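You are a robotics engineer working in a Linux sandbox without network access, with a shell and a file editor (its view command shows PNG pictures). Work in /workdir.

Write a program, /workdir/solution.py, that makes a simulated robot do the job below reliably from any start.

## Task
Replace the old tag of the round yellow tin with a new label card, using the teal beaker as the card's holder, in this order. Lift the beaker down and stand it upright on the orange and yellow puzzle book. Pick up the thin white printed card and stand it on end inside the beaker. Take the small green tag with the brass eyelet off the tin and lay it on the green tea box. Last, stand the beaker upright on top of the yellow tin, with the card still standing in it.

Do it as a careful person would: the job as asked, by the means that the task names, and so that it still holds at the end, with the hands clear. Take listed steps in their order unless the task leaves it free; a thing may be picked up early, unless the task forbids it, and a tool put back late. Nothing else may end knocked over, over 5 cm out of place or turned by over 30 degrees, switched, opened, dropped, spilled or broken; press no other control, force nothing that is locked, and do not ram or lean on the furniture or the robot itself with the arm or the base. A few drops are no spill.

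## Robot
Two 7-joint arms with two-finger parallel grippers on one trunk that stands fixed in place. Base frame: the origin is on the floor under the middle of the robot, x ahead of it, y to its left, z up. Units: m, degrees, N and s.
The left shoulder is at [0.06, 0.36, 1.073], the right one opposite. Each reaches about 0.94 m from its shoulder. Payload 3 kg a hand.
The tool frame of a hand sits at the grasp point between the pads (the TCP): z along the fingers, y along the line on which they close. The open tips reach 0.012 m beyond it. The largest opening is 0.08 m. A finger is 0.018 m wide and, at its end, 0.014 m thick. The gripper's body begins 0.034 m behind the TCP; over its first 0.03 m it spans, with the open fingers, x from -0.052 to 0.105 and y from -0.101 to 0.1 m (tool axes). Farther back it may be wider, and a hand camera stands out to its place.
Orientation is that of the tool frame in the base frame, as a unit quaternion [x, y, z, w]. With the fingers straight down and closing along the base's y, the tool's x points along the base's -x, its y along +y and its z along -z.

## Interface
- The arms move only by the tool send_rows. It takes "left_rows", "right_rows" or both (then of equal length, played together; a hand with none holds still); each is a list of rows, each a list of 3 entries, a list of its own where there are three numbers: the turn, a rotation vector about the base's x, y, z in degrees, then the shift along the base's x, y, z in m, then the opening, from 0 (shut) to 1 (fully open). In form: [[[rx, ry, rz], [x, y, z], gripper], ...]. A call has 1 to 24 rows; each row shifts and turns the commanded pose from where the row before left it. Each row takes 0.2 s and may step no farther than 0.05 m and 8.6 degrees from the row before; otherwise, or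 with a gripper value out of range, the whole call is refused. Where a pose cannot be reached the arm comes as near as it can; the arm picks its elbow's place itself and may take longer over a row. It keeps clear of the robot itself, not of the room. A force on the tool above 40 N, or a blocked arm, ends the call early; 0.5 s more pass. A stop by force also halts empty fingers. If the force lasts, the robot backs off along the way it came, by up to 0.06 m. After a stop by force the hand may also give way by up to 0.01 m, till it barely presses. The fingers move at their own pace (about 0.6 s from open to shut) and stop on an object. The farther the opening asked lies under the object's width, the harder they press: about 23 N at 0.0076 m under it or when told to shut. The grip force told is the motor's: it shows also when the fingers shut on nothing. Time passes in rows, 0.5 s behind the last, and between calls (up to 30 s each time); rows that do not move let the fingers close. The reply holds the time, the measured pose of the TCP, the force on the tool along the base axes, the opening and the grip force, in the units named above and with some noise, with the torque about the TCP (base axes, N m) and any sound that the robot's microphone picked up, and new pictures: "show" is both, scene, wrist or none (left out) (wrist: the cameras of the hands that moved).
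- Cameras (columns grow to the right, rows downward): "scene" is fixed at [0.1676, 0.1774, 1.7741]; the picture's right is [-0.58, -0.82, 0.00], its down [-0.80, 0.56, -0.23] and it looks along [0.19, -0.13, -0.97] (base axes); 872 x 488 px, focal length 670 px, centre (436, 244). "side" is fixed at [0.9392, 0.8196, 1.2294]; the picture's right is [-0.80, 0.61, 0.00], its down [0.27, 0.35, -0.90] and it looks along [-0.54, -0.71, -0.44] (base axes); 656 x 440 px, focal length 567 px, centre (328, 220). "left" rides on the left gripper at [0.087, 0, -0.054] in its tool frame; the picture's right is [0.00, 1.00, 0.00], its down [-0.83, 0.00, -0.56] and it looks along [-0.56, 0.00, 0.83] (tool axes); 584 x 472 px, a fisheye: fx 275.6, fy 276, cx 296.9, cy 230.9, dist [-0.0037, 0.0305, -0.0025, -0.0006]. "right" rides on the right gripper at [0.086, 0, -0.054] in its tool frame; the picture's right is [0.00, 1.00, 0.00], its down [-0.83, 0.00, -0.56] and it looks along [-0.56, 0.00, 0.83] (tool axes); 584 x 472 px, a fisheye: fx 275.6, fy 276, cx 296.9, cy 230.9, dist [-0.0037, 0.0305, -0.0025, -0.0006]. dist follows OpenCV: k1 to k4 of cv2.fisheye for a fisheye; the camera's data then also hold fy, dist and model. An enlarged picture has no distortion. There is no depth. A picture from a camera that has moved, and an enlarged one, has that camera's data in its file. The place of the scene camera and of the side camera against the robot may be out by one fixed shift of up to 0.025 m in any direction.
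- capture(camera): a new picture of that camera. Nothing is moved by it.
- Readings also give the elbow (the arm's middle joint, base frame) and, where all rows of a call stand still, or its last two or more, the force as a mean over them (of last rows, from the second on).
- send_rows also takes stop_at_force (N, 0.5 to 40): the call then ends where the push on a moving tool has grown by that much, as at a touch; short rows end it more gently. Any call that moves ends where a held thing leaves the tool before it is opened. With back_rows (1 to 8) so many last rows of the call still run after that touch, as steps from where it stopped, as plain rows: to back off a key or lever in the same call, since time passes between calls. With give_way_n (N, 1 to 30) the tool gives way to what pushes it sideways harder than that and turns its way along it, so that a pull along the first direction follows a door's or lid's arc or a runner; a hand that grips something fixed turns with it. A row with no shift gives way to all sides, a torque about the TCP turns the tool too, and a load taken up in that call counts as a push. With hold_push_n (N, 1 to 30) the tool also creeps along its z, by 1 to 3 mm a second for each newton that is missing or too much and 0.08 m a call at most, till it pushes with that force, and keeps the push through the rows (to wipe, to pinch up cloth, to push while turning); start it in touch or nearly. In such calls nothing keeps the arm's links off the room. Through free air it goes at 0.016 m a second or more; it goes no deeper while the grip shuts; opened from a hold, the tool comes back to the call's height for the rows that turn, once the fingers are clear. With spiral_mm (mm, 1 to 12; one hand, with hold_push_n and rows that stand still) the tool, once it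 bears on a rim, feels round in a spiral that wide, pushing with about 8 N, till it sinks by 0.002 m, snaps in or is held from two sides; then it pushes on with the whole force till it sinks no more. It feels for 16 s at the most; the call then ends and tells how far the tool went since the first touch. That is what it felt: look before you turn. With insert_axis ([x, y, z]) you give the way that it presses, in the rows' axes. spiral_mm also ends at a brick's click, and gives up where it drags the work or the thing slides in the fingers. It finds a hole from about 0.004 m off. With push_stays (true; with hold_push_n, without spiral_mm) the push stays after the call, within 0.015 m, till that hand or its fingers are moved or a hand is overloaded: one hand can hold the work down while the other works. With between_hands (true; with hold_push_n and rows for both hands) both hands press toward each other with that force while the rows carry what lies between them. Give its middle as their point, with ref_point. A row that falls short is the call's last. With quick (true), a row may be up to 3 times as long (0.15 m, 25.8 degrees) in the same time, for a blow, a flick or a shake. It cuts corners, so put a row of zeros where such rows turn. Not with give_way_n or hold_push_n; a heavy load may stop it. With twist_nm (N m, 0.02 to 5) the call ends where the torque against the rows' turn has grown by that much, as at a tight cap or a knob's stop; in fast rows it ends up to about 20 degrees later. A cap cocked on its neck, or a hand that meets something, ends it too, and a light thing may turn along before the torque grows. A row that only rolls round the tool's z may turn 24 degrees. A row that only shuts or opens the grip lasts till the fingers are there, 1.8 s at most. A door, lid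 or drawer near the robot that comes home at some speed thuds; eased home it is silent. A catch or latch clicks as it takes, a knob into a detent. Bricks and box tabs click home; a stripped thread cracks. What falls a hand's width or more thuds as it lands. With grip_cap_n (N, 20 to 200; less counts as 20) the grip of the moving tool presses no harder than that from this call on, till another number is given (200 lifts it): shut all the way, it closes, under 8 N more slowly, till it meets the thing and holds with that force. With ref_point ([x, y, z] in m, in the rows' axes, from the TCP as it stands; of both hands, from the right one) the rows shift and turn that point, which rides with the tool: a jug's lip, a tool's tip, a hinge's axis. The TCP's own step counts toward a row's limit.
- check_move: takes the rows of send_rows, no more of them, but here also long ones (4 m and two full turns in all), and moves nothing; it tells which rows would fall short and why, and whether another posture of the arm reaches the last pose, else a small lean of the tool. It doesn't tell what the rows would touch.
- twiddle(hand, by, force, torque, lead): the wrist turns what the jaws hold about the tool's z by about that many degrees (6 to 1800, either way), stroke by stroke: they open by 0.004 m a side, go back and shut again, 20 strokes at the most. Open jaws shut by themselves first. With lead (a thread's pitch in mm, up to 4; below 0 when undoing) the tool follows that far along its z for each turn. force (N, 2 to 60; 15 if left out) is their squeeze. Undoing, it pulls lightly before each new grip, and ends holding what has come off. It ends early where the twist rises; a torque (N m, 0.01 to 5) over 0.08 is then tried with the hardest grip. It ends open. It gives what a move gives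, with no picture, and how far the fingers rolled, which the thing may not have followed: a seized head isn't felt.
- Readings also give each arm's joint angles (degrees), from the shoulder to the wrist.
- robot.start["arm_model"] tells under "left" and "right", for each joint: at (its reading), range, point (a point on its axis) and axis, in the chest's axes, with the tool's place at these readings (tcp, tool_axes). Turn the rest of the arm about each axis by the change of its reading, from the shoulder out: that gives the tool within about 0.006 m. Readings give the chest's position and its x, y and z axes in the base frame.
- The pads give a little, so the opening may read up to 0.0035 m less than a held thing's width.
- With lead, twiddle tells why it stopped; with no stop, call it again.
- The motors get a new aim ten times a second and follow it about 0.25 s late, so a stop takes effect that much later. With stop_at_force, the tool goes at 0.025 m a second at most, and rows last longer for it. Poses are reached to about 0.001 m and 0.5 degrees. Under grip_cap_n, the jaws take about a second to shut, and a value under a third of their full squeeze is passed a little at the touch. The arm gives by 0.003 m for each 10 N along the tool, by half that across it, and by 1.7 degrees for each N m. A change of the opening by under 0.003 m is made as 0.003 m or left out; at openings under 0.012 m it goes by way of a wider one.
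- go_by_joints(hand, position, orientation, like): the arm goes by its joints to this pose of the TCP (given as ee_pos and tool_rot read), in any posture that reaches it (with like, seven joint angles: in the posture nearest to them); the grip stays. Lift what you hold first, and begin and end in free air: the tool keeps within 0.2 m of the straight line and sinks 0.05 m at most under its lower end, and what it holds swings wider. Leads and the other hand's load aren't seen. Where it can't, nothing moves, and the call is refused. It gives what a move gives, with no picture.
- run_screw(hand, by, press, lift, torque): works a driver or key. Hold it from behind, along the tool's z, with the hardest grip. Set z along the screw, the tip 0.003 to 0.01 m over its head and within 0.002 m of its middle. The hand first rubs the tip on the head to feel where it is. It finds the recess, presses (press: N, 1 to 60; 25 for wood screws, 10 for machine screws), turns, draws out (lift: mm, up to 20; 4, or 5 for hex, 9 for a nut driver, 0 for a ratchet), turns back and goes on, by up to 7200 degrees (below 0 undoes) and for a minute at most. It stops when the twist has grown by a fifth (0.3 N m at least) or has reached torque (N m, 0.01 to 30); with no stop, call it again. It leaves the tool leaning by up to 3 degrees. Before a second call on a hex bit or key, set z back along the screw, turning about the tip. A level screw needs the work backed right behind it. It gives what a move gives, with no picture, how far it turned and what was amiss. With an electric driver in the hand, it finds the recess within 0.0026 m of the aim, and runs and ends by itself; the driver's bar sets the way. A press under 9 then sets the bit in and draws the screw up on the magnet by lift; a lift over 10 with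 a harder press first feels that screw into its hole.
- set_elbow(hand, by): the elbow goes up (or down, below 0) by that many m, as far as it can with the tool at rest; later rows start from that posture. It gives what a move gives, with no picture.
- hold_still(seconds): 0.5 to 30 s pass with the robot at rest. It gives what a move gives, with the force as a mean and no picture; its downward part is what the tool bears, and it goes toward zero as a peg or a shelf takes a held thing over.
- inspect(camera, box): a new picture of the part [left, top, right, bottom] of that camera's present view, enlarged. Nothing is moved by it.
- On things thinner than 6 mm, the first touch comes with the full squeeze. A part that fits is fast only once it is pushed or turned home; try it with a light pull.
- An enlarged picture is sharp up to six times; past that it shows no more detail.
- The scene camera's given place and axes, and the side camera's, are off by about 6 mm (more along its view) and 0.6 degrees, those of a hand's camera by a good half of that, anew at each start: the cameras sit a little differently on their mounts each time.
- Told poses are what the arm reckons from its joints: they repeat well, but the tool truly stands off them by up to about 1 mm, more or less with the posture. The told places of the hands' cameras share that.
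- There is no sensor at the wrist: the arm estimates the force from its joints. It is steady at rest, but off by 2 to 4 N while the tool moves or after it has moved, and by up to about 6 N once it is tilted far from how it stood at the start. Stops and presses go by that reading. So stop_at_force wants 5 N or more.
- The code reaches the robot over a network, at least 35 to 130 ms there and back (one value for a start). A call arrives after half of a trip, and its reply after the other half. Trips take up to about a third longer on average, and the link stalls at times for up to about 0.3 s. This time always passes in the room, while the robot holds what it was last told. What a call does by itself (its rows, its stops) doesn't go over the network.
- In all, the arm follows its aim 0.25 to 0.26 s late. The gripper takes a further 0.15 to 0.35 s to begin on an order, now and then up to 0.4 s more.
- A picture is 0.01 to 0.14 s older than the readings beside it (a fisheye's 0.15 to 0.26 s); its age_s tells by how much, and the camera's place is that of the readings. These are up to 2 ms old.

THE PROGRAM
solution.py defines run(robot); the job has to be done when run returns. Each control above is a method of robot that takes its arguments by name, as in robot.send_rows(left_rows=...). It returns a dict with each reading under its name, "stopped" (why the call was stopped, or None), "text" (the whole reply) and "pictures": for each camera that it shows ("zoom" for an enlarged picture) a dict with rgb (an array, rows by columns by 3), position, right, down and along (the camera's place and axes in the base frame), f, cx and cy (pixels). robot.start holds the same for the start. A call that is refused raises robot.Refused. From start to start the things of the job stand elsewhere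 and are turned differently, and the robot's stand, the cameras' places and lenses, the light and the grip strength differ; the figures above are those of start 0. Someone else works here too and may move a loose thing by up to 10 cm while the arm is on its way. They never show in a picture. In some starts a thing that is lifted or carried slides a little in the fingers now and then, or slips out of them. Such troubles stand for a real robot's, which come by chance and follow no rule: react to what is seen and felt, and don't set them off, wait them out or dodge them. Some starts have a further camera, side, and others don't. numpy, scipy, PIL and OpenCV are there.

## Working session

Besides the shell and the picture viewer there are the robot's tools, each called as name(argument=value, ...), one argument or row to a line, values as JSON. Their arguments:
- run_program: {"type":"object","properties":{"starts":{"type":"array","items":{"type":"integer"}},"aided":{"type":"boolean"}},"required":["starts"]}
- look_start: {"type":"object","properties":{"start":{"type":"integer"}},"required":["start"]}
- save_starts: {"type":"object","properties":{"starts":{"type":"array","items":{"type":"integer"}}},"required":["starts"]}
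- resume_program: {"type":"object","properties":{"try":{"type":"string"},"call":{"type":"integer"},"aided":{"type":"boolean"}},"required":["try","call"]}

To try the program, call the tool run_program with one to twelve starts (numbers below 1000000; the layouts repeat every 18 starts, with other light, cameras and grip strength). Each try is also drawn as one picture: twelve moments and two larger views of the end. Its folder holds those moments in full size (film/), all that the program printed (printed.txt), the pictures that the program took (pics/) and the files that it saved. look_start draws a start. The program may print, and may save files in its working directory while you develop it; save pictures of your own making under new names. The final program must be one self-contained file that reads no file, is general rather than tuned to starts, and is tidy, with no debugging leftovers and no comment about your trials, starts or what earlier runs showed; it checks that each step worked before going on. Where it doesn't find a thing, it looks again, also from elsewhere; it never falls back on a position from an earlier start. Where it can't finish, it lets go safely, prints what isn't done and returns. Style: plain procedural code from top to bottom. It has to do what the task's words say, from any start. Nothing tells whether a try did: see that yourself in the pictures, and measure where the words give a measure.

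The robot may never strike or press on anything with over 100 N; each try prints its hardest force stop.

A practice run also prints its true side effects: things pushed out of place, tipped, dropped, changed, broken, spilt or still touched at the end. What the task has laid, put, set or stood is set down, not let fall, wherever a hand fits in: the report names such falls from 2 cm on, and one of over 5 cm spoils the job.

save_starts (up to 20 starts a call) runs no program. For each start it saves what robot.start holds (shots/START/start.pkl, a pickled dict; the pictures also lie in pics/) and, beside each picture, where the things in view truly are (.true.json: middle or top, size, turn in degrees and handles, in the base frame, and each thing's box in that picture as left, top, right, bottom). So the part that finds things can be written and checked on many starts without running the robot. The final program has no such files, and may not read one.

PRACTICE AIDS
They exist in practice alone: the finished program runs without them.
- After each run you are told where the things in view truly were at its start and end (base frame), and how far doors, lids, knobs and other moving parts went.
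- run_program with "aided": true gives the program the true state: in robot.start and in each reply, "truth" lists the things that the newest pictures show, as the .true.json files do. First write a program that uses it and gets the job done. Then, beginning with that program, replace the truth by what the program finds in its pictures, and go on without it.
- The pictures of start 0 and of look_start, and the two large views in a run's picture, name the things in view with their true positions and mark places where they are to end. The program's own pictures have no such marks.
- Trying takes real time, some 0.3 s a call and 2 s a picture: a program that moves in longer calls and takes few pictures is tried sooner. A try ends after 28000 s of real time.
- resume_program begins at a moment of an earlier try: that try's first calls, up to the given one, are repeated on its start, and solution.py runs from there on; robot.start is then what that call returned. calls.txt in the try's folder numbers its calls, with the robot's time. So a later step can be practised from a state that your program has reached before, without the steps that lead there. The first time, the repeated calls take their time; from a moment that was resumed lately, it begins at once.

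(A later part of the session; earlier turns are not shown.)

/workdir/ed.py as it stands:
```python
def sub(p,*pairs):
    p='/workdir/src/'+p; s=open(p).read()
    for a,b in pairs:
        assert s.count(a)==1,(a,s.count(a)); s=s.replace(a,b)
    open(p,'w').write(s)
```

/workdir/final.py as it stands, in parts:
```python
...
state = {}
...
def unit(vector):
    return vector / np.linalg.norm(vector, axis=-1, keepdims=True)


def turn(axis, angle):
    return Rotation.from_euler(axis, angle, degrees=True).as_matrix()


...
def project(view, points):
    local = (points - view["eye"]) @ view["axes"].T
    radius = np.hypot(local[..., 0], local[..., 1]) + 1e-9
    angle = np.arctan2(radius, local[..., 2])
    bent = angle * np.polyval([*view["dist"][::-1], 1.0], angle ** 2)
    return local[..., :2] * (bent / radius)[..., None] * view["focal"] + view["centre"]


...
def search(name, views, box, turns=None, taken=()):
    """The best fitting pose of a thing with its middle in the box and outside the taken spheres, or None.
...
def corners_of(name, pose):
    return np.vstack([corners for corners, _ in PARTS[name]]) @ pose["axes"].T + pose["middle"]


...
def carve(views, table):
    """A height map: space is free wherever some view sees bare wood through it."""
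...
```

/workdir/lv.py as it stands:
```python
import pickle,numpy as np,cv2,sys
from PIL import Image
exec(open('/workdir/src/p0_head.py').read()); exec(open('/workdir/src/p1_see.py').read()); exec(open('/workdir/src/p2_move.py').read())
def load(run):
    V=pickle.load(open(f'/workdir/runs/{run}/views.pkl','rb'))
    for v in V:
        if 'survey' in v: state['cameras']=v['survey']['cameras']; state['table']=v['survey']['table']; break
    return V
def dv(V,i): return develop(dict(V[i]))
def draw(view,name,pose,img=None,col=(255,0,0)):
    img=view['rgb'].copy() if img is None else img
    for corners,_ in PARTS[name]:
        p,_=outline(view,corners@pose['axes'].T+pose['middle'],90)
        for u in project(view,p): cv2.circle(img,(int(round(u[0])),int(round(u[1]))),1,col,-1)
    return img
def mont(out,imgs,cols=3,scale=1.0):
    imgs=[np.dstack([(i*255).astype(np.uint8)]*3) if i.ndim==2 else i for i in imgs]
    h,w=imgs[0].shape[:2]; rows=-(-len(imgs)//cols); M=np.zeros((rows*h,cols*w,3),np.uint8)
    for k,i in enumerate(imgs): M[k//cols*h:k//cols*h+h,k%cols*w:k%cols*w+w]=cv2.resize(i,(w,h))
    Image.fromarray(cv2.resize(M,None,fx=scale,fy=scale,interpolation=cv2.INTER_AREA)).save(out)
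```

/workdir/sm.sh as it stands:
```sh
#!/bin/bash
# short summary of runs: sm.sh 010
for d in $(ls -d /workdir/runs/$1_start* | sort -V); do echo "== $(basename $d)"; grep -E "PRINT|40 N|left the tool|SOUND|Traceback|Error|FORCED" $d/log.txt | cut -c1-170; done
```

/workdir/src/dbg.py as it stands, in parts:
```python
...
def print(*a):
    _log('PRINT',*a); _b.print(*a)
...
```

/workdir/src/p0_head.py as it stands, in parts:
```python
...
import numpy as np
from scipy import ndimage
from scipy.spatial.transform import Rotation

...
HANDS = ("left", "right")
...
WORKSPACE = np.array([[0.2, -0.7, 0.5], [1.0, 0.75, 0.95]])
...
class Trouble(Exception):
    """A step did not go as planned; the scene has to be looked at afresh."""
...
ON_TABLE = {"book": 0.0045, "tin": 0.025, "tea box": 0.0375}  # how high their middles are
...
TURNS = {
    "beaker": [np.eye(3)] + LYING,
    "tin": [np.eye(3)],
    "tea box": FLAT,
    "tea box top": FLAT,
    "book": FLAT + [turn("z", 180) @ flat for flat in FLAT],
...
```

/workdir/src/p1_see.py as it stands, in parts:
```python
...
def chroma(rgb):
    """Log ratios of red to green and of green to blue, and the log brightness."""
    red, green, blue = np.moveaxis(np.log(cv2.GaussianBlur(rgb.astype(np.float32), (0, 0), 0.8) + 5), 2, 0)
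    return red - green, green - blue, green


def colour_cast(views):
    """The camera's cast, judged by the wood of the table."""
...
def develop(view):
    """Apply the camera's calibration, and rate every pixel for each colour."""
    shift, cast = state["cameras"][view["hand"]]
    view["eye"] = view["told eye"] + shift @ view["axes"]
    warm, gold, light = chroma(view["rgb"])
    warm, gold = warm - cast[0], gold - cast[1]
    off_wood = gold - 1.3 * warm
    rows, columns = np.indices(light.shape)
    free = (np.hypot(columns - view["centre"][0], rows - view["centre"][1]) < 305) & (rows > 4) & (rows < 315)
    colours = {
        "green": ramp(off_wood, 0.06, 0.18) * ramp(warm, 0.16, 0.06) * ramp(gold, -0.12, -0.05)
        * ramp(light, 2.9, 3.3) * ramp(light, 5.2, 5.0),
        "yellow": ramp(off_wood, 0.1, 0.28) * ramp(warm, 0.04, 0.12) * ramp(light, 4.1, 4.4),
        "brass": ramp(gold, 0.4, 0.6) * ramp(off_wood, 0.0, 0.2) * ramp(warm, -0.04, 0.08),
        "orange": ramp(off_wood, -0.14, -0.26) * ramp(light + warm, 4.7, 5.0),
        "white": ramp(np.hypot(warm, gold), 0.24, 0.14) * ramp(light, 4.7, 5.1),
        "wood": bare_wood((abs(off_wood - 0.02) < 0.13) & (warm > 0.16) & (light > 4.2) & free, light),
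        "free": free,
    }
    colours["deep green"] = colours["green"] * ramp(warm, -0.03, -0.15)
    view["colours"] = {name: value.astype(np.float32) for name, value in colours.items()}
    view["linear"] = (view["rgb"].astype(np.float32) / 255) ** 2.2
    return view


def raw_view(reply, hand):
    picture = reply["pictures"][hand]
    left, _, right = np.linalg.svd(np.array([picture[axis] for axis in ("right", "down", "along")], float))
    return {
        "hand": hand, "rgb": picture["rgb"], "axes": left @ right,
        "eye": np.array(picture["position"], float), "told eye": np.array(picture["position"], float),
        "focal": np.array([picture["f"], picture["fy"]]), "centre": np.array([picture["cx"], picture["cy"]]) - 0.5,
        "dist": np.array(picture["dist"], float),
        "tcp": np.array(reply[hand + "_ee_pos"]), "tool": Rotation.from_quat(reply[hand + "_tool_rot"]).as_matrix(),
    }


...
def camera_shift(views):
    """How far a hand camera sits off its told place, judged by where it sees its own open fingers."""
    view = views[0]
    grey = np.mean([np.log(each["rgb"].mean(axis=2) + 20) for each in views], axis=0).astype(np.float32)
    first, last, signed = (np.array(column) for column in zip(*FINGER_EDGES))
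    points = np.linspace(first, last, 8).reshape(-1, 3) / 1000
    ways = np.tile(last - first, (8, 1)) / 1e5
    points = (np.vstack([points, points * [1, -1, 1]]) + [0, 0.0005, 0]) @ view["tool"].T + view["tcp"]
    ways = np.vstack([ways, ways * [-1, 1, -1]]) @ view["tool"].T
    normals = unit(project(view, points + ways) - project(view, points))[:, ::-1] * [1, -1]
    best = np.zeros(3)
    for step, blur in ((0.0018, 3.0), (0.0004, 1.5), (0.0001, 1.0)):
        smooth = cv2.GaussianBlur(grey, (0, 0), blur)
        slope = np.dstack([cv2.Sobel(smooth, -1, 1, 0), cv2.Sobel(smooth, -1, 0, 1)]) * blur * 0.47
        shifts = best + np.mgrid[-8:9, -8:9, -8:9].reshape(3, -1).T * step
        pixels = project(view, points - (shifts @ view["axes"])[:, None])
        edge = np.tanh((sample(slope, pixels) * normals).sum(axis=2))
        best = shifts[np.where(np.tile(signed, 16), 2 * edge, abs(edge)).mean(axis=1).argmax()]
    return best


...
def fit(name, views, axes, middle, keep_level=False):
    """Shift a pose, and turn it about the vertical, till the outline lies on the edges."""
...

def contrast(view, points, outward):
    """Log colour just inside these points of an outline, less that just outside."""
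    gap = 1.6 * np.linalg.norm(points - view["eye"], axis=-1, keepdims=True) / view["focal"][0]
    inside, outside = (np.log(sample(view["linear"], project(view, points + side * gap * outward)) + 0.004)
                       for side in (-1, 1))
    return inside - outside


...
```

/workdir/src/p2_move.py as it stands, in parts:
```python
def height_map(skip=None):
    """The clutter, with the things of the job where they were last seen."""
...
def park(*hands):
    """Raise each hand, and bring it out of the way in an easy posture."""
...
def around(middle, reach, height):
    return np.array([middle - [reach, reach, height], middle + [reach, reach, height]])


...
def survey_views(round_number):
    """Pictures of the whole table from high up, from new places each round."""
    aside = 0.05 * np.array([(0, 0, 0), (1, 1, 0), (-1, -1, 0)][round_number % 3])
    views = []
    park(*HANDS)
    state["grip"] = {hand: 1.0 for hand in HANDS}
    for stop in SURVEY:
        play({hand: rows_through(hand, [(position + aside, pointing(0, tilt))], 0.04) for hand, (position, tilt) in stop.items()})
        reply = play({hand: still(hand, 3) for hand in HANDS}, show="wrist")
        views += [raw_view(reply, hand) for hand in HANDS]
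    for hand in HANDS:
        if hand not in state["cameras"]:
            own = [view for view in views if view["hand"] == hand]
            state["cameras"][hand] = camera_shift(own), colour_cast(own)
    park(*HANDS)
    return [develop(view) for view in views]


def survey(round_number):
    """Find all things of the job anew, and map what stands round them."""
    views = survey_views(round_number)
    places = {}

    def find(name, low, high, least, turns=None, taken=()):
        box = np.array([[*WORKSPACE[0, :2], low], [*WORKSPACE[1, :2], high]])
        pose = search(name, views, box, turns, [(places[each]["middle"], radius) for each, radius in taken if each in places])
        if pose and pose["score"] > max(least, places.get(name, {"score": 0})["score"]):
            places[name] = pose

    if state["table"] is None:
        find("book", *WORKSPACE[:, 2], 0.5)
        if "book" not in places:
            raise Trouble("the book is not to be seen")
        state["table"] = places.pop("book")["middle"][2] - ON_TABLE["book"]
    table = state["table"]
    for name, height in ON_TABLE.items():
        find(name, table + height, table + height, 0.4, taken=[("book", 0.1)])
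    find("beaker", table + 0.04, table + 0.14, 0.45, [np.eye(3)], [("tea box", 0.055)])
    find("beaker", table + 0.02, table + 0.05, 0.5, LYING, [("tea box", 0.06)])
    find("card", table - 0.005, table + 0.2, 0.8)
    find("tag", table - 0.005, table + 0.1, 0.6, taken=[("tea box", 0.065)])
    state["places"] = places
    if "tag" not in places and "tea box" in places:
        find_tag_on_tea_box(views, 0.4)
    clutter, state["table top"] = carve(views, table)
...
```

```bash
cd /workdir; ./sm.sh 010 | cut -c1-130; grep -n -B8 -A32 "left the tool" runs/010_start3/log.txt | grep -v VIEW | cut -c1-230
```

```text
== 010_start3
[ 173.4] STOP call 78 stopped in row 21 (left hand): the force on the tool passed its limit at 40 N (the readings are from after t
[ 205.2] STOP call 96 stopped in row 7 (left hand): the held thing left the tool; the commanded pose is now the measured one
[ 207.2] PRINT Trouble: the beaker slipped out of the fingers
[ 231.6] PRINT Trouble: no hand can get at the beaker
[ 261.0] PRINT Trouble: no hand can get at the beaker
[ 289.7] PRINT Trouble: no hand can get at the beaker
[ 289.7] PRINT Not done: stand the beaker on the tin
== 010_start5
== 010_start7
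== 010_start11
[  69.9] STOP call 24 stopped in row 1 (left hand): the held thing left the tool; the commanded pose is now the measured one
[  70.5] PRINT Trouble: the beaker slipped out of the fingers
[ 118.4] PRINT Trouble: the beaker is not where it was
== 010_start14
== 010_start23
== 010_start35
== 010_start43
== 010_start47
132-[ 199.0] search beaker . . .  -> [ 0.3727 -0.3266  0.6883] yaw 1.6 lean 0.0 s 0.95  TRUE err [-0.3  0.4  0.3] 0.0s
133-[ 199.0] locate beaker . 0.6883172947993345  -> True [ 0.3728 -0.3271  0.6883] yaw 5.4 lean 0.0 s 0.86 TRUE err [-0.2 -0.1  0.3] 0.0s
134-[ 199.9] move left [ 0.3728 -0.3271  0.7703] z[ 0.14 -0.31 -0.94]y[0.91 0.41 0.  ]  -> False at [ 0.3729 -0.328   0.7704] q [43, 59, 25, 86, -45, 24, 27] F [-0.5, -0.8, 1.8] o 0.0797 1.8s
135-[ 202.6] move left [ 0.3728 -0.3271  0.7253] z[ 0.14 -0.31 -0.94]y[0.91 0.41 0.  ] {'step': 0.005, 'feel': 8} -> False at [ 0.3723 -0.3268  0.725 ] q [45, 65, 23, 82, -48, 22, 29] F [-0.7, -0.6, 1.7] o 0.0797 4.8s
136-[ 204.3] set_grip left 0  -> 0.0692  3.6s
137-[ 204.3] take_hold left beaker  -> None  0.0s
138-[ 205.2] move left [ 0.3725 -0.3266  0.7579]  -> False at [ 0.372  -0.3261  0.7576] q [43, 60, 25, 85, -47, 23, 28] F [-1.4, -0.3, -1.6] o 0.0692 1.8s
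139:[ 205.2] STOP call 96 stopped in row 7 (left hand): the held thing left the tool; the commanded pose is now the measured one
140-[ 207.2] PRINT Trouble: the beaker slipped out of the fingers
141-[ 208.4] set_grip left 0.0312  -> 0.0309  3.7s
142-[ 209.8] move left [ 0.4701 -0.2009  0.8949]  -> False at [ 0.4701 -0.2009  0.8953] q [24, 36, 30, 107, -37, 25, 26] F [-1.3, 0.3, 0.2] o 0.0309 3.7s
143-[ 214.0] park left right  -> None at [0.3502 0.5    1.1493] q [-21, -44, -4, 146, -2, 78, -24] F [-0.9, -1.0, 1.0] o 0.0309 12.1s
150-[ 231.6] park left right  -> None at [0.3505 0.4996 1.15  ] q [-21, -44, -3, 146, -3, 78, -23] F [-1.2, 0.6, 0.8] o 0.0801 9.9s
151-[ 231.6] search book . . None .  -> [ 0.3767 -0.3145  0.6512] yaw -82.0 lean 0.0 s 0.78  TRUE err [ 3.7  9.5 17.2] 2.0s
152-[ 231.6] search tin . . None .  -> [0.7395 0.15   0.6717] yaw 0.2 lean 0.0 s 0.88  TRUE err [-5.5 -1.  16.7] 0.2s
153-[ 231.6] search tea box . . None .  -> [0.4793 0.3435 0.6842] yaw 89.3 lean 0.0 s 0.53  TRUE err [-0.7 -1.5 17.2] 0.5s
154-[ 231.6] search beaker . . . .  -> [0.483  0.3066 0.7188] yaw -0.3 lean 0.0 s 0.34  TRUE err [-46.  505.6  56.8] 0.2s
155-[ 231.6] search beaker . . . .  -> [ 0.5301 -0.1922  0.6748] yaw 21.0 lean 86.5 s 0.66  TRUE err [ 1.1  6.8 12.8] 0.8s
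156-[ 231.6] search card . . None .  -> [ 0.8652 -0.2459  0.6662] yaw 133.9 lean 0.0 s 0.55  TRUE err [329.2 -46.9   6.2] 3.6s
157-[ 231.6] search tag . . None .  -> [ 0.4255 -0.2458  0.7479] yaw 16.7 lean 0.0 s 0.11  TRUE err [ -55.5 -588.8   41.2] 3.8s
158-[ 231.6] search eyelet . .  -> [0.4802 0.3361 0.7234] yaw -0.0 lean 0.0 s 0.60  TRUE err [-0.8 -6.9 16.7] 0.0s
159-[ 231.6] survey 1  -> None table 0.6467 book [ 0.3767 -0.3145  0.6512] yaw -82.0 lean 0.0 s 0.78 | tin [0.7395 0.15   0.6717] yaw 0.2 lean 0.0 s 0.88 | tea box [0.4793 0.3435 0.6842] yaw 89.3 lean 0.0 s 0.53 | beaker [ 0.5301 
160-[ 231.6] PRINT Trouble: no hand can get at the beaker
161-[ 231.6] park left right  -> None at [0.3505 0.4996 1.15  ] q [-21, -44, -3, 146, -3, 78, -23] F [-1.2, 0.6, 0.8] o 0.0801 0.0s
168-[ 261.0] park left right  -> None at [0.3503 0.4995 1.1499] q [-21, -44, -3, 146, -2, 78, -23] F [-0.6, 0.1, -1.0] o 0.0801 10.7s
169-[ 261.0] search book . . None .  -> [ 0.3755 -0.3173  0.6512] yaw -81.8 lean 0.0 s 0.75  TRUE err [ 2.5  6.7 17.2] 2.1s
170-[ 261.0] search tin . . None .  -> [0.7376 0.147  0.6717] yaw -2.1 lean 0.0 s 0.87  TRUE err [-7.4 -4.  16.7] 0.1s
171-[ 261.0] search tea box . . None .  -> [0.4826 0.3412 0.6842] yaw 82.3 lean 0.0 s 0.54  TRUE err [ 2.6 -3.8 17.2] 0.4s
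```

```bash
cd /workdir && grep -A200 "left the tool" runs/010_start11/log.txt | grep -E "survey|beaker|PRINT|check|STOP|travel" | head -32 | cut -c1-260; grep -B4 "left the tool" runs/010_start11/log.txt | cut -c1-200
```

```text
[  69.9] STOP call 24 stopped in row 1 (left hand): the held thing left the tool; the commanded pose is now the measured one
[  70.5] PRINT Trouble: the beaker slipped out of the fingers
[  95.6] search beaker . . . .  -> [ 0.3754 -0.3348  0.6953] yaw -2.5 lean 0.0 s 0.87  TRUE err [ 1.4 -0.8  7.3] 0.3s
[  95.6] search beaker . . . .  -> [ 0.3792 -0.366   0.669 ] yaw -83.5 lean 86.5 s 0.54  TRUE err [  5.2 -32.  -19. ] 1.6s
[  95.6] survey 1  -> None table 0.6391 book [ 0.3721 -0.3208  0.6436] yaw -82.5 lean 0.0 s 0.78 | tin [0.7408 0.1473 0.6641] yaw 0.3 lean 0.0 s 0.66 | tea box [0.4774 0.3414 0.6766] yaw 89.9 lean 0.0 s 0.65 | beaker [ 0.3754 -0.3348  0.6953] yaw -2.5 lean 0.0
[  95.6] first_reachable . beaker  -> plan left cost 0.18 (0, 20) 0   18.2s
[ 114.7] travel left [ 0.3754 -0.3348  0.8783] z[ 0.14 -0.31 -0.94]y[0.91 0.41 0.  ]  -> None at [ 0.3756 -0.3349  0.8787] q [38, 49, 33, 88, -42, 33, 24] F [0.1, -1.6, 0.6] o 0.0799 16.1s
[ 115.9] search beaker . . .  -> [ 0.376  -0.3364  0.6971] yaw 0.1 lean 0.0 s 0.52  TRUE err [ 2.  -2.4  9.1] 0.0s
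[ 115.9] locate beaker . 0.6971245528012888  -> True [ 0.376  -0.3364  0.6971] yaw 0.1 lean 0.0 s 0.52 TRUE err [ 2.  -2.4  9.1] 0.0s
[ 118.4] search beaker . . .  -> [ 0.3715 -0.2877  0.6971] yaw -0.1 lean 0.0 s 0.30  TRUE err [-13.5  10.3   9.1] 0.0s
[ 118.4] PRINT Trouble: the beaker is not where it was
[ 142.4] search beaker . . . .  -> [ 0.3824 -0.2992  0.6952] yaw -1.2 lean 0.0 s 0.68  TRUE err [-2.6 -1.2  7.2] 0.3s
[ 142.4] search beaker . . . .  -> [ 0.3828 -0.3264  0.6913] yaw 81.3 lean 86.5 s 0.40  TRUE err [ -2.2 -28.4   3.3] 1.5s
[ 142.4] survey 2  -> None table 0.6391 book [ 0.3717 -0.3237  0.6436] yaw -82.0 lean 0.0 s 0.64 | tin [0.74   0.1463 0.6641] yaw -0.8 lean 0.0 s 0.66 | tea box [0.476  0.3396 0.6766] yaw 89.7 lean 0.0 s 0.62 | beaker [ 0.3824 -0.2992  0.6952] yaw -1.2 lean 0.
[ 142.4] first_reachable . beaker  -> plan left cost 0.17 (0, 20) 0   18.2s
[ 160.9] travel left [ 0.3824 -0.2992  0.8782] z[ 0.15 -0.31 -0.94]y[0.9  0.44 0.  ]  -> None at [ 0.381  -0.2995  0.8772] q [36, 44, 32, 97, -40, 29, 25] F [0.2, -0.4, 2.6] o 0.0799 13.7s
[ 162.1] search beaker . . .  -> [ 0.3794 -0.2946  0.6971] yaw 0.9 lean 0.0 s 0.46  TRUE err [-5.6  3.4  9.1] 0.0s
[ 162.1] locate beaker . 0.697112764878913  -> True [ 0.3794 -0.2946  0.6971] yaw 0.9 lean 0.0 s 0.46 TRUE err [-5.6  3.4  9.1] 0.0s
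[ 164.6] search beaker . . .  -> [ 0.3839 -0.2968  0.6971] yaw -0.0 lean 0.0 s 0.51  TRUE err [-1.1  1.2  9.1] 0.0s
[ 164.6] locate beaker . 0.697112764878913  -> True [ 0.3839 -0.2969  0.6971] yaw 0.5 lean 0.0 s 0.41 TRUE err [-1.1  1.1  9.1] 0.0s
[ 169.7] take_hold left beaker  -> None  0.0s
[ 171.5] travel left [ 0.3716 -0.3241  0.7807] z[ 0.14 -0.31 -0.94]y[0.91 0.41 0.01]  -> None at [ 0.3714 -0.3243  0.781 ] q [43, 57, 26, 87, -45, 25, 28] F [0.2, -2.8, -0.3] o 0.0699 3.7s
[ 174.0] STOP call 70 stopped in row 12 (left hand): touch l
[ 177.0] STOP call 71 stopped in row 4 (left hand): touch li
[ 182.3] search beaker . . .  -> [ 0.3731 -0.3289  0.6884] yaw -0.9 lean 0.0 s 0.76  TRUE err [ 0.1 -0.9  0.4] 0.0s
[ 182.3] locate beaker . 0.6884236505609577  -> True [ 0.3731 -0.3289  0.6884] yaw -0.9 lean 0.0 s 0.76 TRUE err [ 0.1 -0.9  0.4] 0.0s
[ 196.2] travel right [0.5495 0.1441 0.9152] z[ 0.  0. -1.]y[-0.72  0.7   0.  ]  -> None at [0.5514 0.1448 0.9155] q [10, 48, 47, 86, -38, 63, 20] F [-2.1, 0.5, -1.3] o 0.02 15.0s
[ 220.2] travel right [ 0.3731 -0.3289  0.8384] z[ 0.  0. -1.]y[-0.41  0.91  0.  ]  -> None at [ 0.373  -0.3291  0.8391] q [-39, -9, 52, 170, 25, 16, -36] F [-1.2, 1.6, -1.3] o 0.0008 20.2s
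[ 221.4] search beaker . . .  -> [ 0.3729 -0.3272  0.6884] yaw -0.1 lean 0.0 s 0.62  TRUE err [-0.1  0.8  0.4] 0.1s
[ 221.4] locate beaker . 0.6884236505609577  -> True [ 0.3729 -0.3272  0.6884] yaw -0.1 lean 0.0 s 0.62 TRUE err [-0.1  0.8  0.4] 0.1s
[ 227.2] travel left [ 0.261  -0.0814  0.9084] z[ 0.18 -0.38 -0.91]y[0.91 0.41 0.  ]  -> None at [ 0.26   -0.0822  0.909 ] q [29, 4, 30, 153, -32, -2, 25] F [0.4, -0.5, 2.5] o 0.0799 24.1s
[ 240.2] search beaker . . .  -> [ 0.373  -0.3272  0.6884] yaw -0.9 lean 0.0 s 0.64  TRUE err [-0.   0.8  0.4] 0.0s
[  62.3] set_grip left 0  -> 0.0689  3.4s
[  62.3] take_hold left beaker  -> None  0.0s
[  63.1] move left [0.4787 0.3449 0.8218]  -> False at [0.4783 0.3453 0.8212] q [-5, 13, 10, 162, 12, -15, -10] F [1.0, -2.9, -0.7] o 0.0689 1.7s
[  69.9] travel left [ 0.3714 -0.3246  0.7808] z[ 0.14 -0.31 -0.94]y[0.91 0.41 0.  ]  -> None at [ 0.3711 -0.3244  0.7813] q [77, 53, -12, 90, 23, 19, -15] F [0.1, -1.6, 2.4] o 0.0694 16.2s
[  69.9] STOP call 24 stopped in row 1 (left hand): the held thing left the tool; the commanded pose is now the measured one
```

```bash
cd /workdir && cat >> lv.py <<'EOF'
def mapimg(h,table=0.63,z=5):
    im=cv2.applyColorMap(np.clip((h-table)/0.24*255,0,255).astype(np.uint8),cv2.COLORMAP_TURBO)[:,:,::-1]
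    im=np.ascontiguousarray(im[15:100,35:160][::-1,::-1]); return cv2.resize(im,None,fx=z,fy=z,interpolation=cv2.INTER_NEAREST)
def mappx(p,z=5): return int((159.5-(p[1]+0.9)*100)*z),int((99.5-p[0]*100)*z)
EOF
python - <<'EOF'
exec(open('/workdir/lv.py').read())
V=load('010_start3'); S=[i for i,v in enumerate(V) if 'survey' in v]; print(S)
ims=[]
for i in S[:2]:
    state.update(V[i]['survey']); m=mapimg(height_map()); cv2.circle(m,mappx([.529,-.199]),17,(255,255,255),1); ims.append(m)
i=S[1]
ims+=[cv2.resize(V[i-k]['rgb'],(625,425)) for k in (5,1)]
mont('v/a.png',ims,2,1.1)
EOF
```

```text
[6, 28, 35, 42]
```

View /workdir/v/a.png

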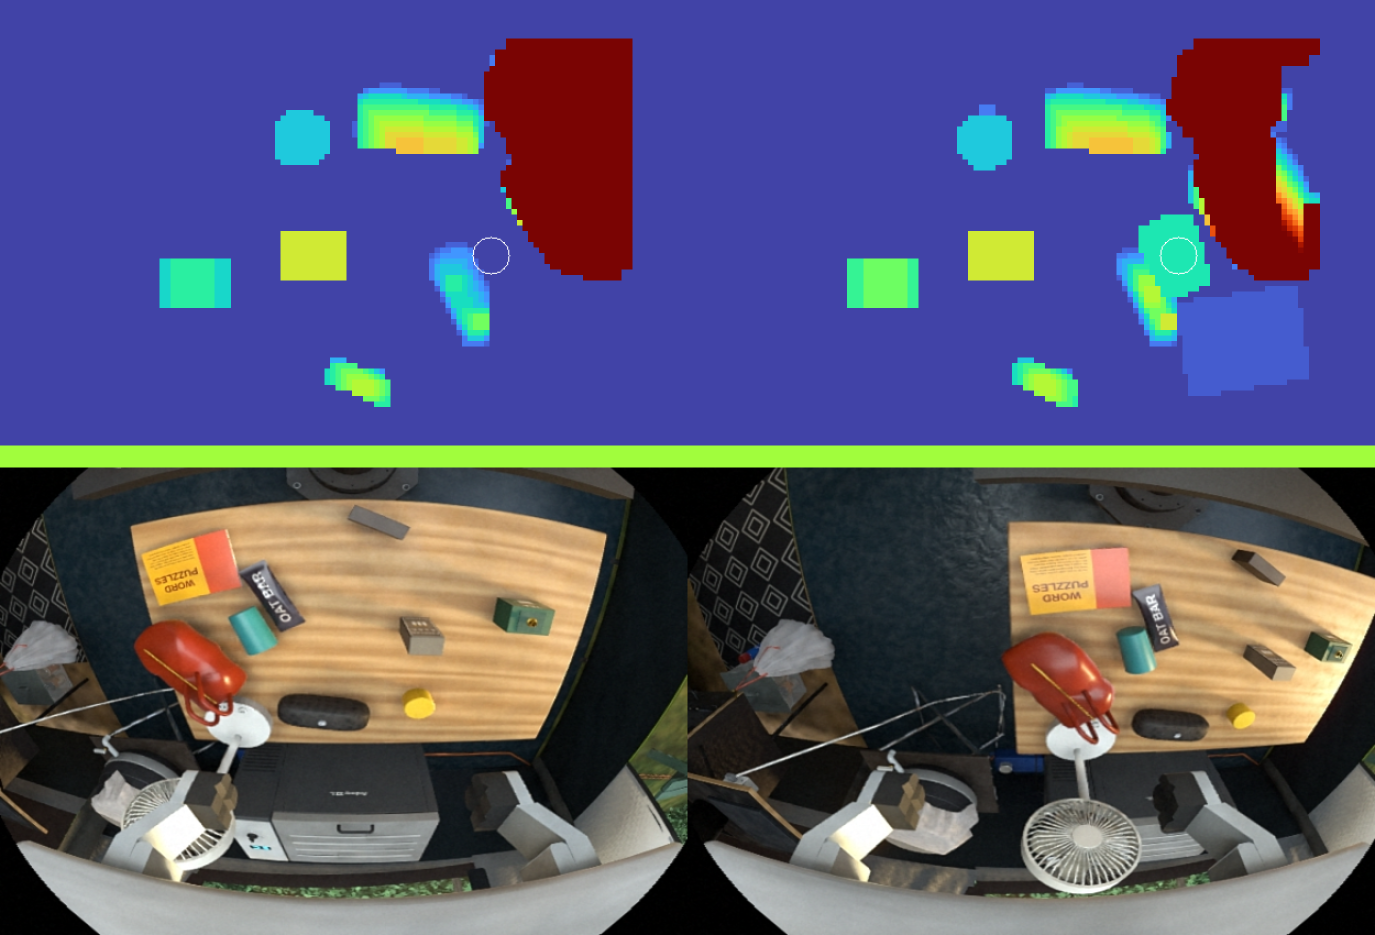

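```bash
cd /workdir && python - <<'EOF'
exec(open('/workdir/lv.py').read())
a=np.array(Image.open('start0/pics/000_side.png').convert('RGB')); b=np.array(Image.open('runs/010_start14/film/'+sorted(__import__('os').listdir('runs/010_start14/film'))[4]).convert('RGB'))
V=load('010_start14'); print(b.shape)
mont('v/a.png',[a,b,V[0]['rgb'],V[5]['rgb']],2,1.15)
EOF
```

```text
(400, 640, 3)
```

View /workdir/v/a.png

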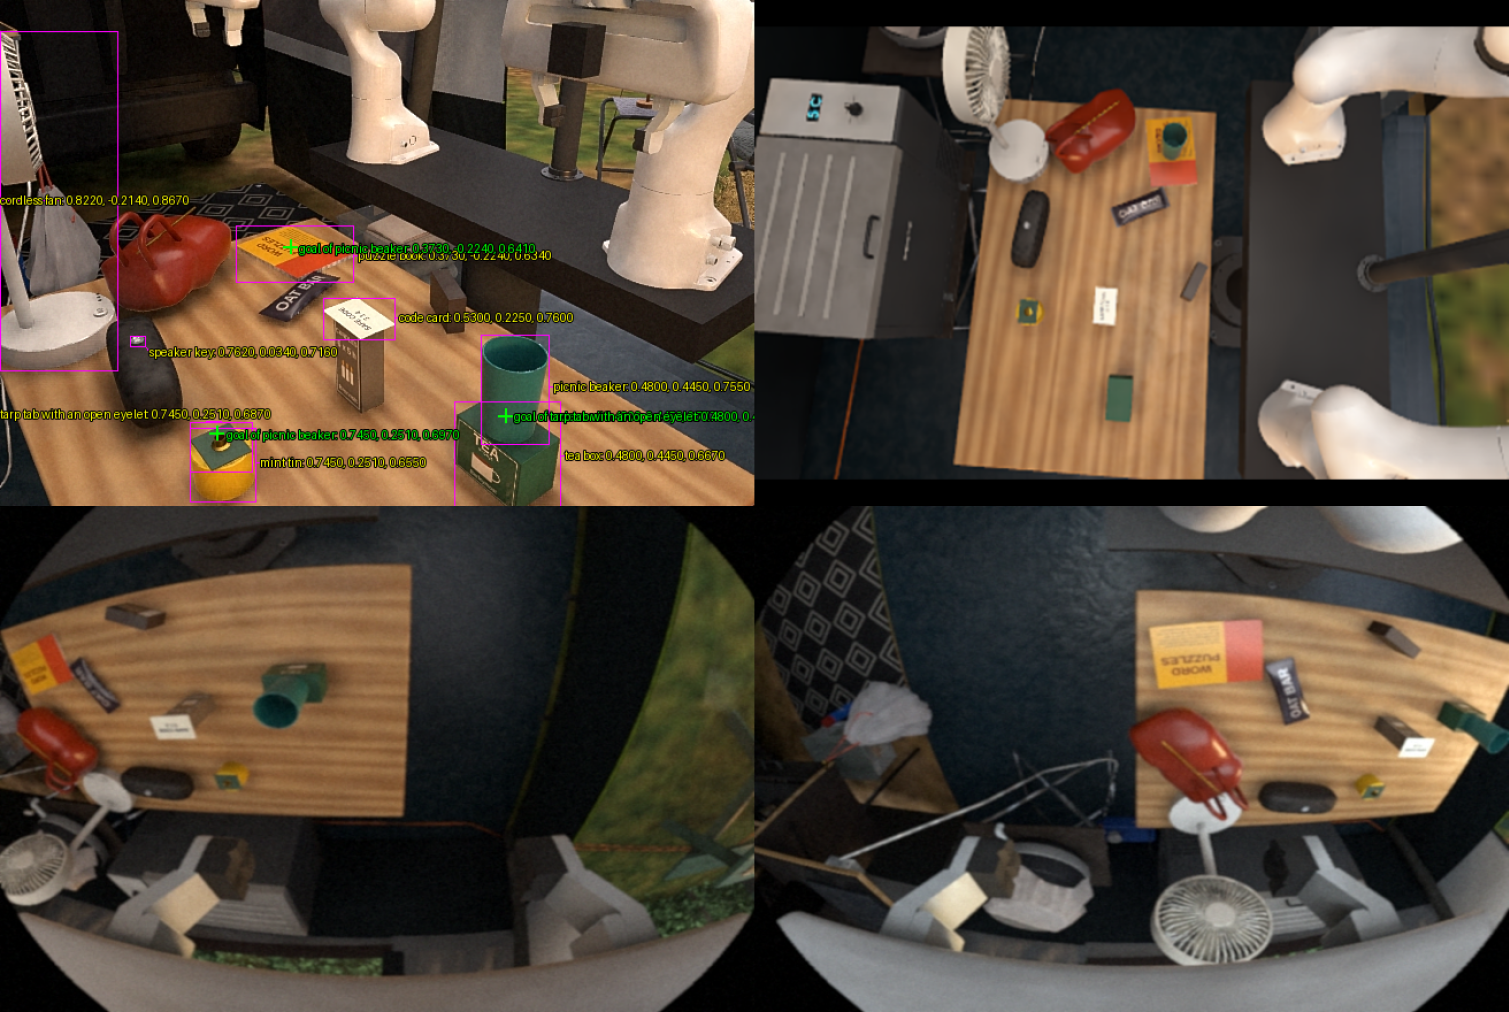

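```bash
cd /workdir && cat > t21.py <<'EOF'
exec(open('/workdir/lv.py').read())
import glob
for run in ['010_start3','010_start11','010_start5','010_start7','009_start4','009_start17']:
    V=load(run); T=V[7]['truth']; print(run,'table',round(state['table'],4))
    for h,idx in (('left',(0,2,4)),('right',(1,3,5))):
        A=[];B=[]
        for i in idx:
            v=dv(V,i)
            for n,z,yaw in (('book',.6345,-82),('card',.7604,90)):
                c=np.array(T[n]['centre']); c[2]=z
                p=search(n,[v],around(c,.02,0),[turn('z',yaw)])
                if p and p['score']>.6: A.append(unit(p['middle']-v['eye'])@v['axes'].T); B.append(unit(c-v['eye'])@v['axes'].T)
        A=np.array(A);B=np.array(B); R=Rotation.align_vectors(B,A)[0]
        print('  ',h,len(A),'rot',np.round(R.as_rotvec(degrees=True),2),'before',np.round(np.degrees(np.linalg.norm(A-B,axis=1)),2),'after',np.round(np.degrees(np.linalg.norm(R.apply(A)-B,axis=1)),2))
EOF
python t21.py
```

```text
010_start3 table 0.6467
   left 6 rot [0.44 0.29 0.32] before [0.59 0.67 0.55 0.54 0.61 0.55] after [0.03 0.07 0.07 0.07 0.01 0.02]
   right 6 rot [ 0.06 -0.17 -0.08] before [0.17 0.22 0.21 0.21 0.13 0.24] after [0.04 0.04 0.04 0.02 0.07 0.05]
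010_start11 table 0.6391
   left 6 rot [0.02 0.48 0.1 ] before [0.47 0.5  0.43 0.46 0.51 0.5 ] after [0.05 0.03 0.03 0.04 0.03 0.02]
   right 5 rot [ 0.18 -0.09  0.08] before [0.2  0.15 0.22 0.11 0.22] after [0.05 0.03 0.02 0.04 0.11]
010_start5 table 0.6331
   left 6 rot [ 0.    0.23 -0.09] before [0.25 0.23 0.23 0.17 0.2  0.2 ] after [0.03 0.   0.03 0.03 0.01 0.02]
   right 6 rot [ 0.23  0.02 -0.13] before [0.17 0.26 0.22 0.28 0.27 0.24] after [0.06 0.03 0.05 0.12 0.07 0.01]
010_start7 table 0.6287
   left 6 rot [-0.03  0.1  -0.26] before [0.19 0.19 0.27 0.2  0.22 0.11] after [0.05 0.02 0.04 0.05 0.05 0.01]
   right 6 rot [-0.04  0.11  0.03] before [0.11 0.08 0.15 0.11 0.19 0.09] after [0.03 0.05 0.03 0.06 0.08 0.04]
009_start4 table 0.6359
   left 6 rot [-0.04  0.21  0.41] before [0.41 0.33 0.42 0.38 0.42 0.24] after [0.05 0.02 0.03 0.02 0.04 0.02]
   right 6 rot [-0.21 -0.    0.27] before [0.21 0.28 0.17 0.23 0.36 0.34] after [0.07 0.04 0.02 0.09 0.09 0.08]
009_start17 table 0.6249
   left 6 rot [ 0.05 -0.14  0.05] before [0.15 0.14 0.19 0.16 0.14 0.11] after [0.03 0.01 0.04 0.05 0.01 0.03]
   right 6 rot [-0.06  0.13  0.68] before [0.45 0.3  0.52 0.47 0.43 0.45] after [0.04 0.02 0.02 0.04 0.05 0.1 ]
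```

```bash
cd /workdir && python - <<'EOF'
exec(open('ed.py').read())
sub('p0_head.py',('from scipy import ndimage\n','from scipy import ndimage, optimize\n'))
sub('p1_see.py',('''    shift, cast = state["cameras"][view["hand"]]
    view["eye"] = view["told eye"] + shift @ view["axes"]
    warm, gold, light = chroma(view["rgb"])
    warm, gold = warm - cast[0], gold - cast[1]
''','''    camera = state["cameras"][view["hand"]]
    view["axes"] = camera["turn"].T @ view["told axes"]
    view["eye"] = view["told eye"] + camera["shift"] @ view["told axes"]
    warm, gold, light = chroma(view["rgb"])
    warm, gold = warm - camera["cast"][0], gold - camera["cast"][1]
'''),
('''"rgb": picture["rgb"], "axes": left @ right,
        "eye": np.array(picture["position"], float), "told eye": np.array(picture["position"], float),
''','''"rgb": picture["rgb"], "told axes": left @ right, "told eye": np.array(picture["position"], float),
'''),
('''    view = views[0]
    grey =''','''    view = {**views[0], "eye": views[0]["told eye"]}
    grey ='''),
('points - (shifts @ view["axes"])[:, None])','points - (shifts @ view["told axes"])[:, None])'),
('''def contrast(view, points, outward):''','''def camera_turns(views, landmarks):
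    """How each hand camera sits askew: the turns that make all views agree on where the landmarks are."""
    sights = []
    for (number, (name, pose)), view in product(enumerate(landmarks.items()), views):
        seen = fit(name, [view], pose["axes"], pose["middle"])
        if seen["score"] > 0.6:
            sights.append((view, number, unit(seen["middle"] - view["eye"]) @ view["axes"].T))

    def misses(unknown):
        turns, middles = dict(zip(HANDS, Rotation.from_rotvec(unknown[:6].reshape(2, 3)))), unknown[6:].reshape(-1, 3)
        return np.concatenate([unknown[:6] / 0.006] + [
            (turns[view["hand"]].apply(sight) - unit(middles[number] - view["eye"]) @ view["axes"].T) / 0.0007
            for view, number, sight in sights])

    first = np.concatenate([np.zeros(6)] + [pose["middle"] for pose in landmarks.values()])
    best = optimize.least_squares(misses, first, loss="soft_l1", x_scale=0.01).x
    return dict(zip(HANDS, Rotation.from_rotvec(best[:6].reshape(2, 3)).as_matrix()))


def contrast(view, points, outward):'''))
s=open('src/p2_move.py').read()
a=s.index('    for hand in HANDS:\n        if hand not in state["cameras"]'); b=s.index('    for name, height in ON_TABLE.items():')
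s=s[:a]+'''    park(*HANDS)
    return views


def slab(low, high):
    """The part of the workspace between two heights."""
    return np.array([[*WORKSPACE[0, :2], low], [*WORKSPACE[1, :2], high]])


def calibrate(views):
    """Learn the hand cameras' true places and colours, and the table's height, from the survey's pictures."""
    def learn(turns):
        for hand in HANDS:
            own = [view for view in views if view["hand"] == hand]
            own[0]["axes"] = turns[hand].T @ own[0]["told axes"]
            state["cameras"][hand] = {"turn": turns[hand], "shift": camera_shift(own), "cast": colour_cast(own)}
        for view in views:
            develop(view)

    learn({hand: np.eye(3) for hand in HANDS})
    book = search("book", views, WORKSPACE, TURNS["book"][::2])
    if not book or book["score"] < 0.4:
        raise Trouble("the book is not to be seen")
    card = search("card", views, slab(book["middle"][2], book["middle"][2] + 0.2))
    learn(camera_turns(views, {"book": book, "card": card} if card and card["score"] > 0.7 else {"book": book}))
    state["table"] = fit("book", views, book["axes"], book["middle"])["middle"][2] - ON_TABLE["book"]


def survey(round_number):
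    """Find all things of the job anew, and map what stands round them."""
    views = survey_views(round_number)
    if state["table"] is None:
        calibrate(views)
    views, table, places = [develop(view) for view in views], state["table"], {}

    def find(name, low, high, least, turns=None, taken=()):
        pose = search(name, views, slab(low, high), turns, [(places[each]["middle"], radius) for each, radius in taken if each in places])
        if pose and pose["score"] > max(least, places.get(name, {"score": 0})["score"]):
            places[name] = pose

'''+s[b:]
open('src/p2_move.py','w').write(s)
s=open('lv.py').read()
s=s.replace('''    for v in V:
        if 'survey' in v: state['cameras']=v['survey']['cameras']; state['table']=v['survey']['table']; break
''','''    for v in V:
        if 'rgb' in v and 'told axes' not in v: v['told axes']=v['axes']
    c=V[[i for i,v in enumerate(V) if 'survey' in v][0]]['survey']; state['cameras']=c['cameras']; state['table']=c['table']
    if isinstance(c['cameras']['left'],tuple):
        import os
        f=f'/workdir/runs/{run}/cal.pkl'
        if not os.path.exists(f): state['cameras']={}; calibrate([dict(v) for v in V[:6]]); pickle.dump((state['cameras'],state['table']),open(f,'wb'))
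        state['cameras'],state['table']=pickle.load(open(f,'rb'))
''')
open('lv.py','w').write(s)
EOF
cat > t22.py <<'EOF'
exec(open('/workdir/lv.py').read())
import glob,time
for run in sys.argv[1:]:
    t=time.time(); V=load(run); T=V[7]['truth']; W=[dv(V,i) for i in range(6)]; o=[]
    for n,z,yaw in (('book',.634,-82),('card',.7604,90),('tag',.6817,90)):
        c=np.array(T[n]['centre']); c[2]=z; p=fit(n,W,turn('z',yaw),c); o.append(f"{n} {np.round((p['middle']-c)*1000,1)} {p['score']:.2f}")
    print(run,f"table {state['table']:.4f}",*[np.round(Rotation.from_matrix(state['cameras'][h]['turn']).as_rotvec(degrees=True),2) for h in HANDS],*o,f'{time.time()-t:.0f}s')
EOF
(python t22.py 010_start3 010_start11 010_start5 010_start7 009_start4 009_start17 & python t22.py 010_start14 010_start23 010_start35 010_start43 010_start47 009_start0 009_start8; wait)
```

```text
010_start3 table 0.6300 [0.63 0.34 0.33] [ 0.23 -0.12 -0.1 ] book [-1.5  0.   0.4] 0.94 card [-1.6  0.4  0.7] 0.99 tag [-2.2 -0.2  0.8] 0.94 16s
010_start11 table 0.6320 [0.16 0.39 0.06] [ 0.31 -0.17  0.04] book [-1.4 -0.9  2.4] 0.92 card [-1.4 -1.1  0.8] 0.99 tag [-2.5 -1.7  0.8] 0.92 16s
010_start5 table 0.6297 [-0.03  0.31 -0.11] [ 0.16  0.08 -0.15] book [ 1.2 -0.2  0.2] 0.84 card [0.5 0.6 0.4] 0.97 tag [-0.9  0.4  2.1] 0.91 15s
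010_start7 table 0.6301 [ 0.02  0.05 -0.24] [0.03 0.01 0.02] book [-1.1 -1.6  0.6] 0.92 card [-0.1 -0.7 -0.4] 0.98 tag [-0.7 -1.3 -0. ] 0.94 15s
009_start4 table 0.6299 [-0.02  0.18  0.42] [-0.16 -0.06  0.28] book [-1.  -0.8  0.4] 0.92 card [-0.4 -0.   0.1] 0.99 tag [-1.  -0.5  0.8] 0.89 16s
009_start17 table 0.6298 [ 0.19 -0.18  0.03] [0.08 0.09 0.6 ] book [-1.4 -0.7  0.3] 0.93 card [-1.6 -0.1 -0. ] 0.99 tag [-2.6 -0.6  0.4] 0.93 16s
010_start14 table 0.6296 [ 0.02 -0.15  0.2 ] [0.06 0.01 0.03] book [-0.9 -1.   0.1] 0.92 card [-0.7 -0.1 -0.1] 0.99 tag [-1.4 -0.3 -0. ] 0.89 15s
010_start23 table 0.6295 [-0.01  0.05  0.08] [0.1  0.19 0.34] book [ 1.5 -1.9  0. ] 0.85 card [ 1.8 -0.9  0.4] 0.99 tag [ 1.7 -1.5  1.2] 0.93 15s
010_start35 table 0.6291 [ 0.13 -0.32 -0.04] [0.29 0.08 0.13] book [ 0.1 -1.8 -0.4] 0.93 card [-0.  -0.5 -1.1] 0.99 tag [-0.7 -0.6 -0.5] 0.92 15s
010_start43 table 0.6307 [-0.11  0.15  0.07] [-0.13 -0.23 -0.04] book [-0.9 -1.3  1.2] 0.92 card [-0.6 -0.4  0.2] 1.00 tag [-1.1 -1.  -0. ] 0.85 16s
010_start47 table 0.6304 [ 0.44 -0.2  -0.15] [-0.3  -0.15 -0.48] book [-2.4 -1.6  0.8] 0.92 card [-1.6 -0.6 -0.4] 0.98 tag [-2.  -1.  -0.7] 0.91 15s
009_start0 table 0.6304 [-0.07  0.05  0.12] [ 0.2  -0.19  0.15] book [-0.6 -0.6  0.9] 0.89 card [-0.8 -0.2  0.3] 0.99 tag [-2.1 -0.2  1.5] 0.91 15s
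009_start8 table 0.6293 [-0.16 -0.06  0.1 ] [-0.09 -0.19  0.13] book [-2.4  0.4 -0.2] 0.93 card [-1.4  1.1 -0.3] 0.99 tag [-2.1  0.8 -0.1] 0.90 15s
```

```bash
cd /workdir && cat > t23.py <<'EOF'
exec(open('/workdir/lv.py').read())
ims=[]
for run in ['010_start3','010_start5','009_start0']:
    V=load(run); T=V[7]['truth']; W=[dv(V,i) for i in range(6)]
    h,top=carve(W,state['table']); ims.append(mapimg(h,z=4))
    book=fit('book',W,V[6]['survey']['places']['book']['axes'],np.array(T['book']['centre']))
    for v in W:
        m=cv2.fillConvexPoly(np.zeros(v['rgb'].shape[:2],np.uint8),cv2.convexHull(project(v,corners_of('book',book)).astype(np.int32)),1)
        c=v['colours']; on=ndimage.binary_closing(np.maximum(c['yellow'],c['orange'])>0.5,np.ones((5,5)))
        c['wood']=ndimage.binary_closing((c['wood']>0)|(on&(m>0)),np.ones((5,5))).astype(np.float32)*c['free']
    h,top=carve(W,state['table']); ims.append(mapimg(h,z=4))
    v=W[0]; ims.append(np.where(v['colours']['wood'][...,None]>0,v['rgb']//2+np.array([0,0,120],np.uint8),v['rgb'])[:340,:500])
mont('v/a.png',ims,3,1.0)
EOF
python t23.py
```

```text
(no output)
```

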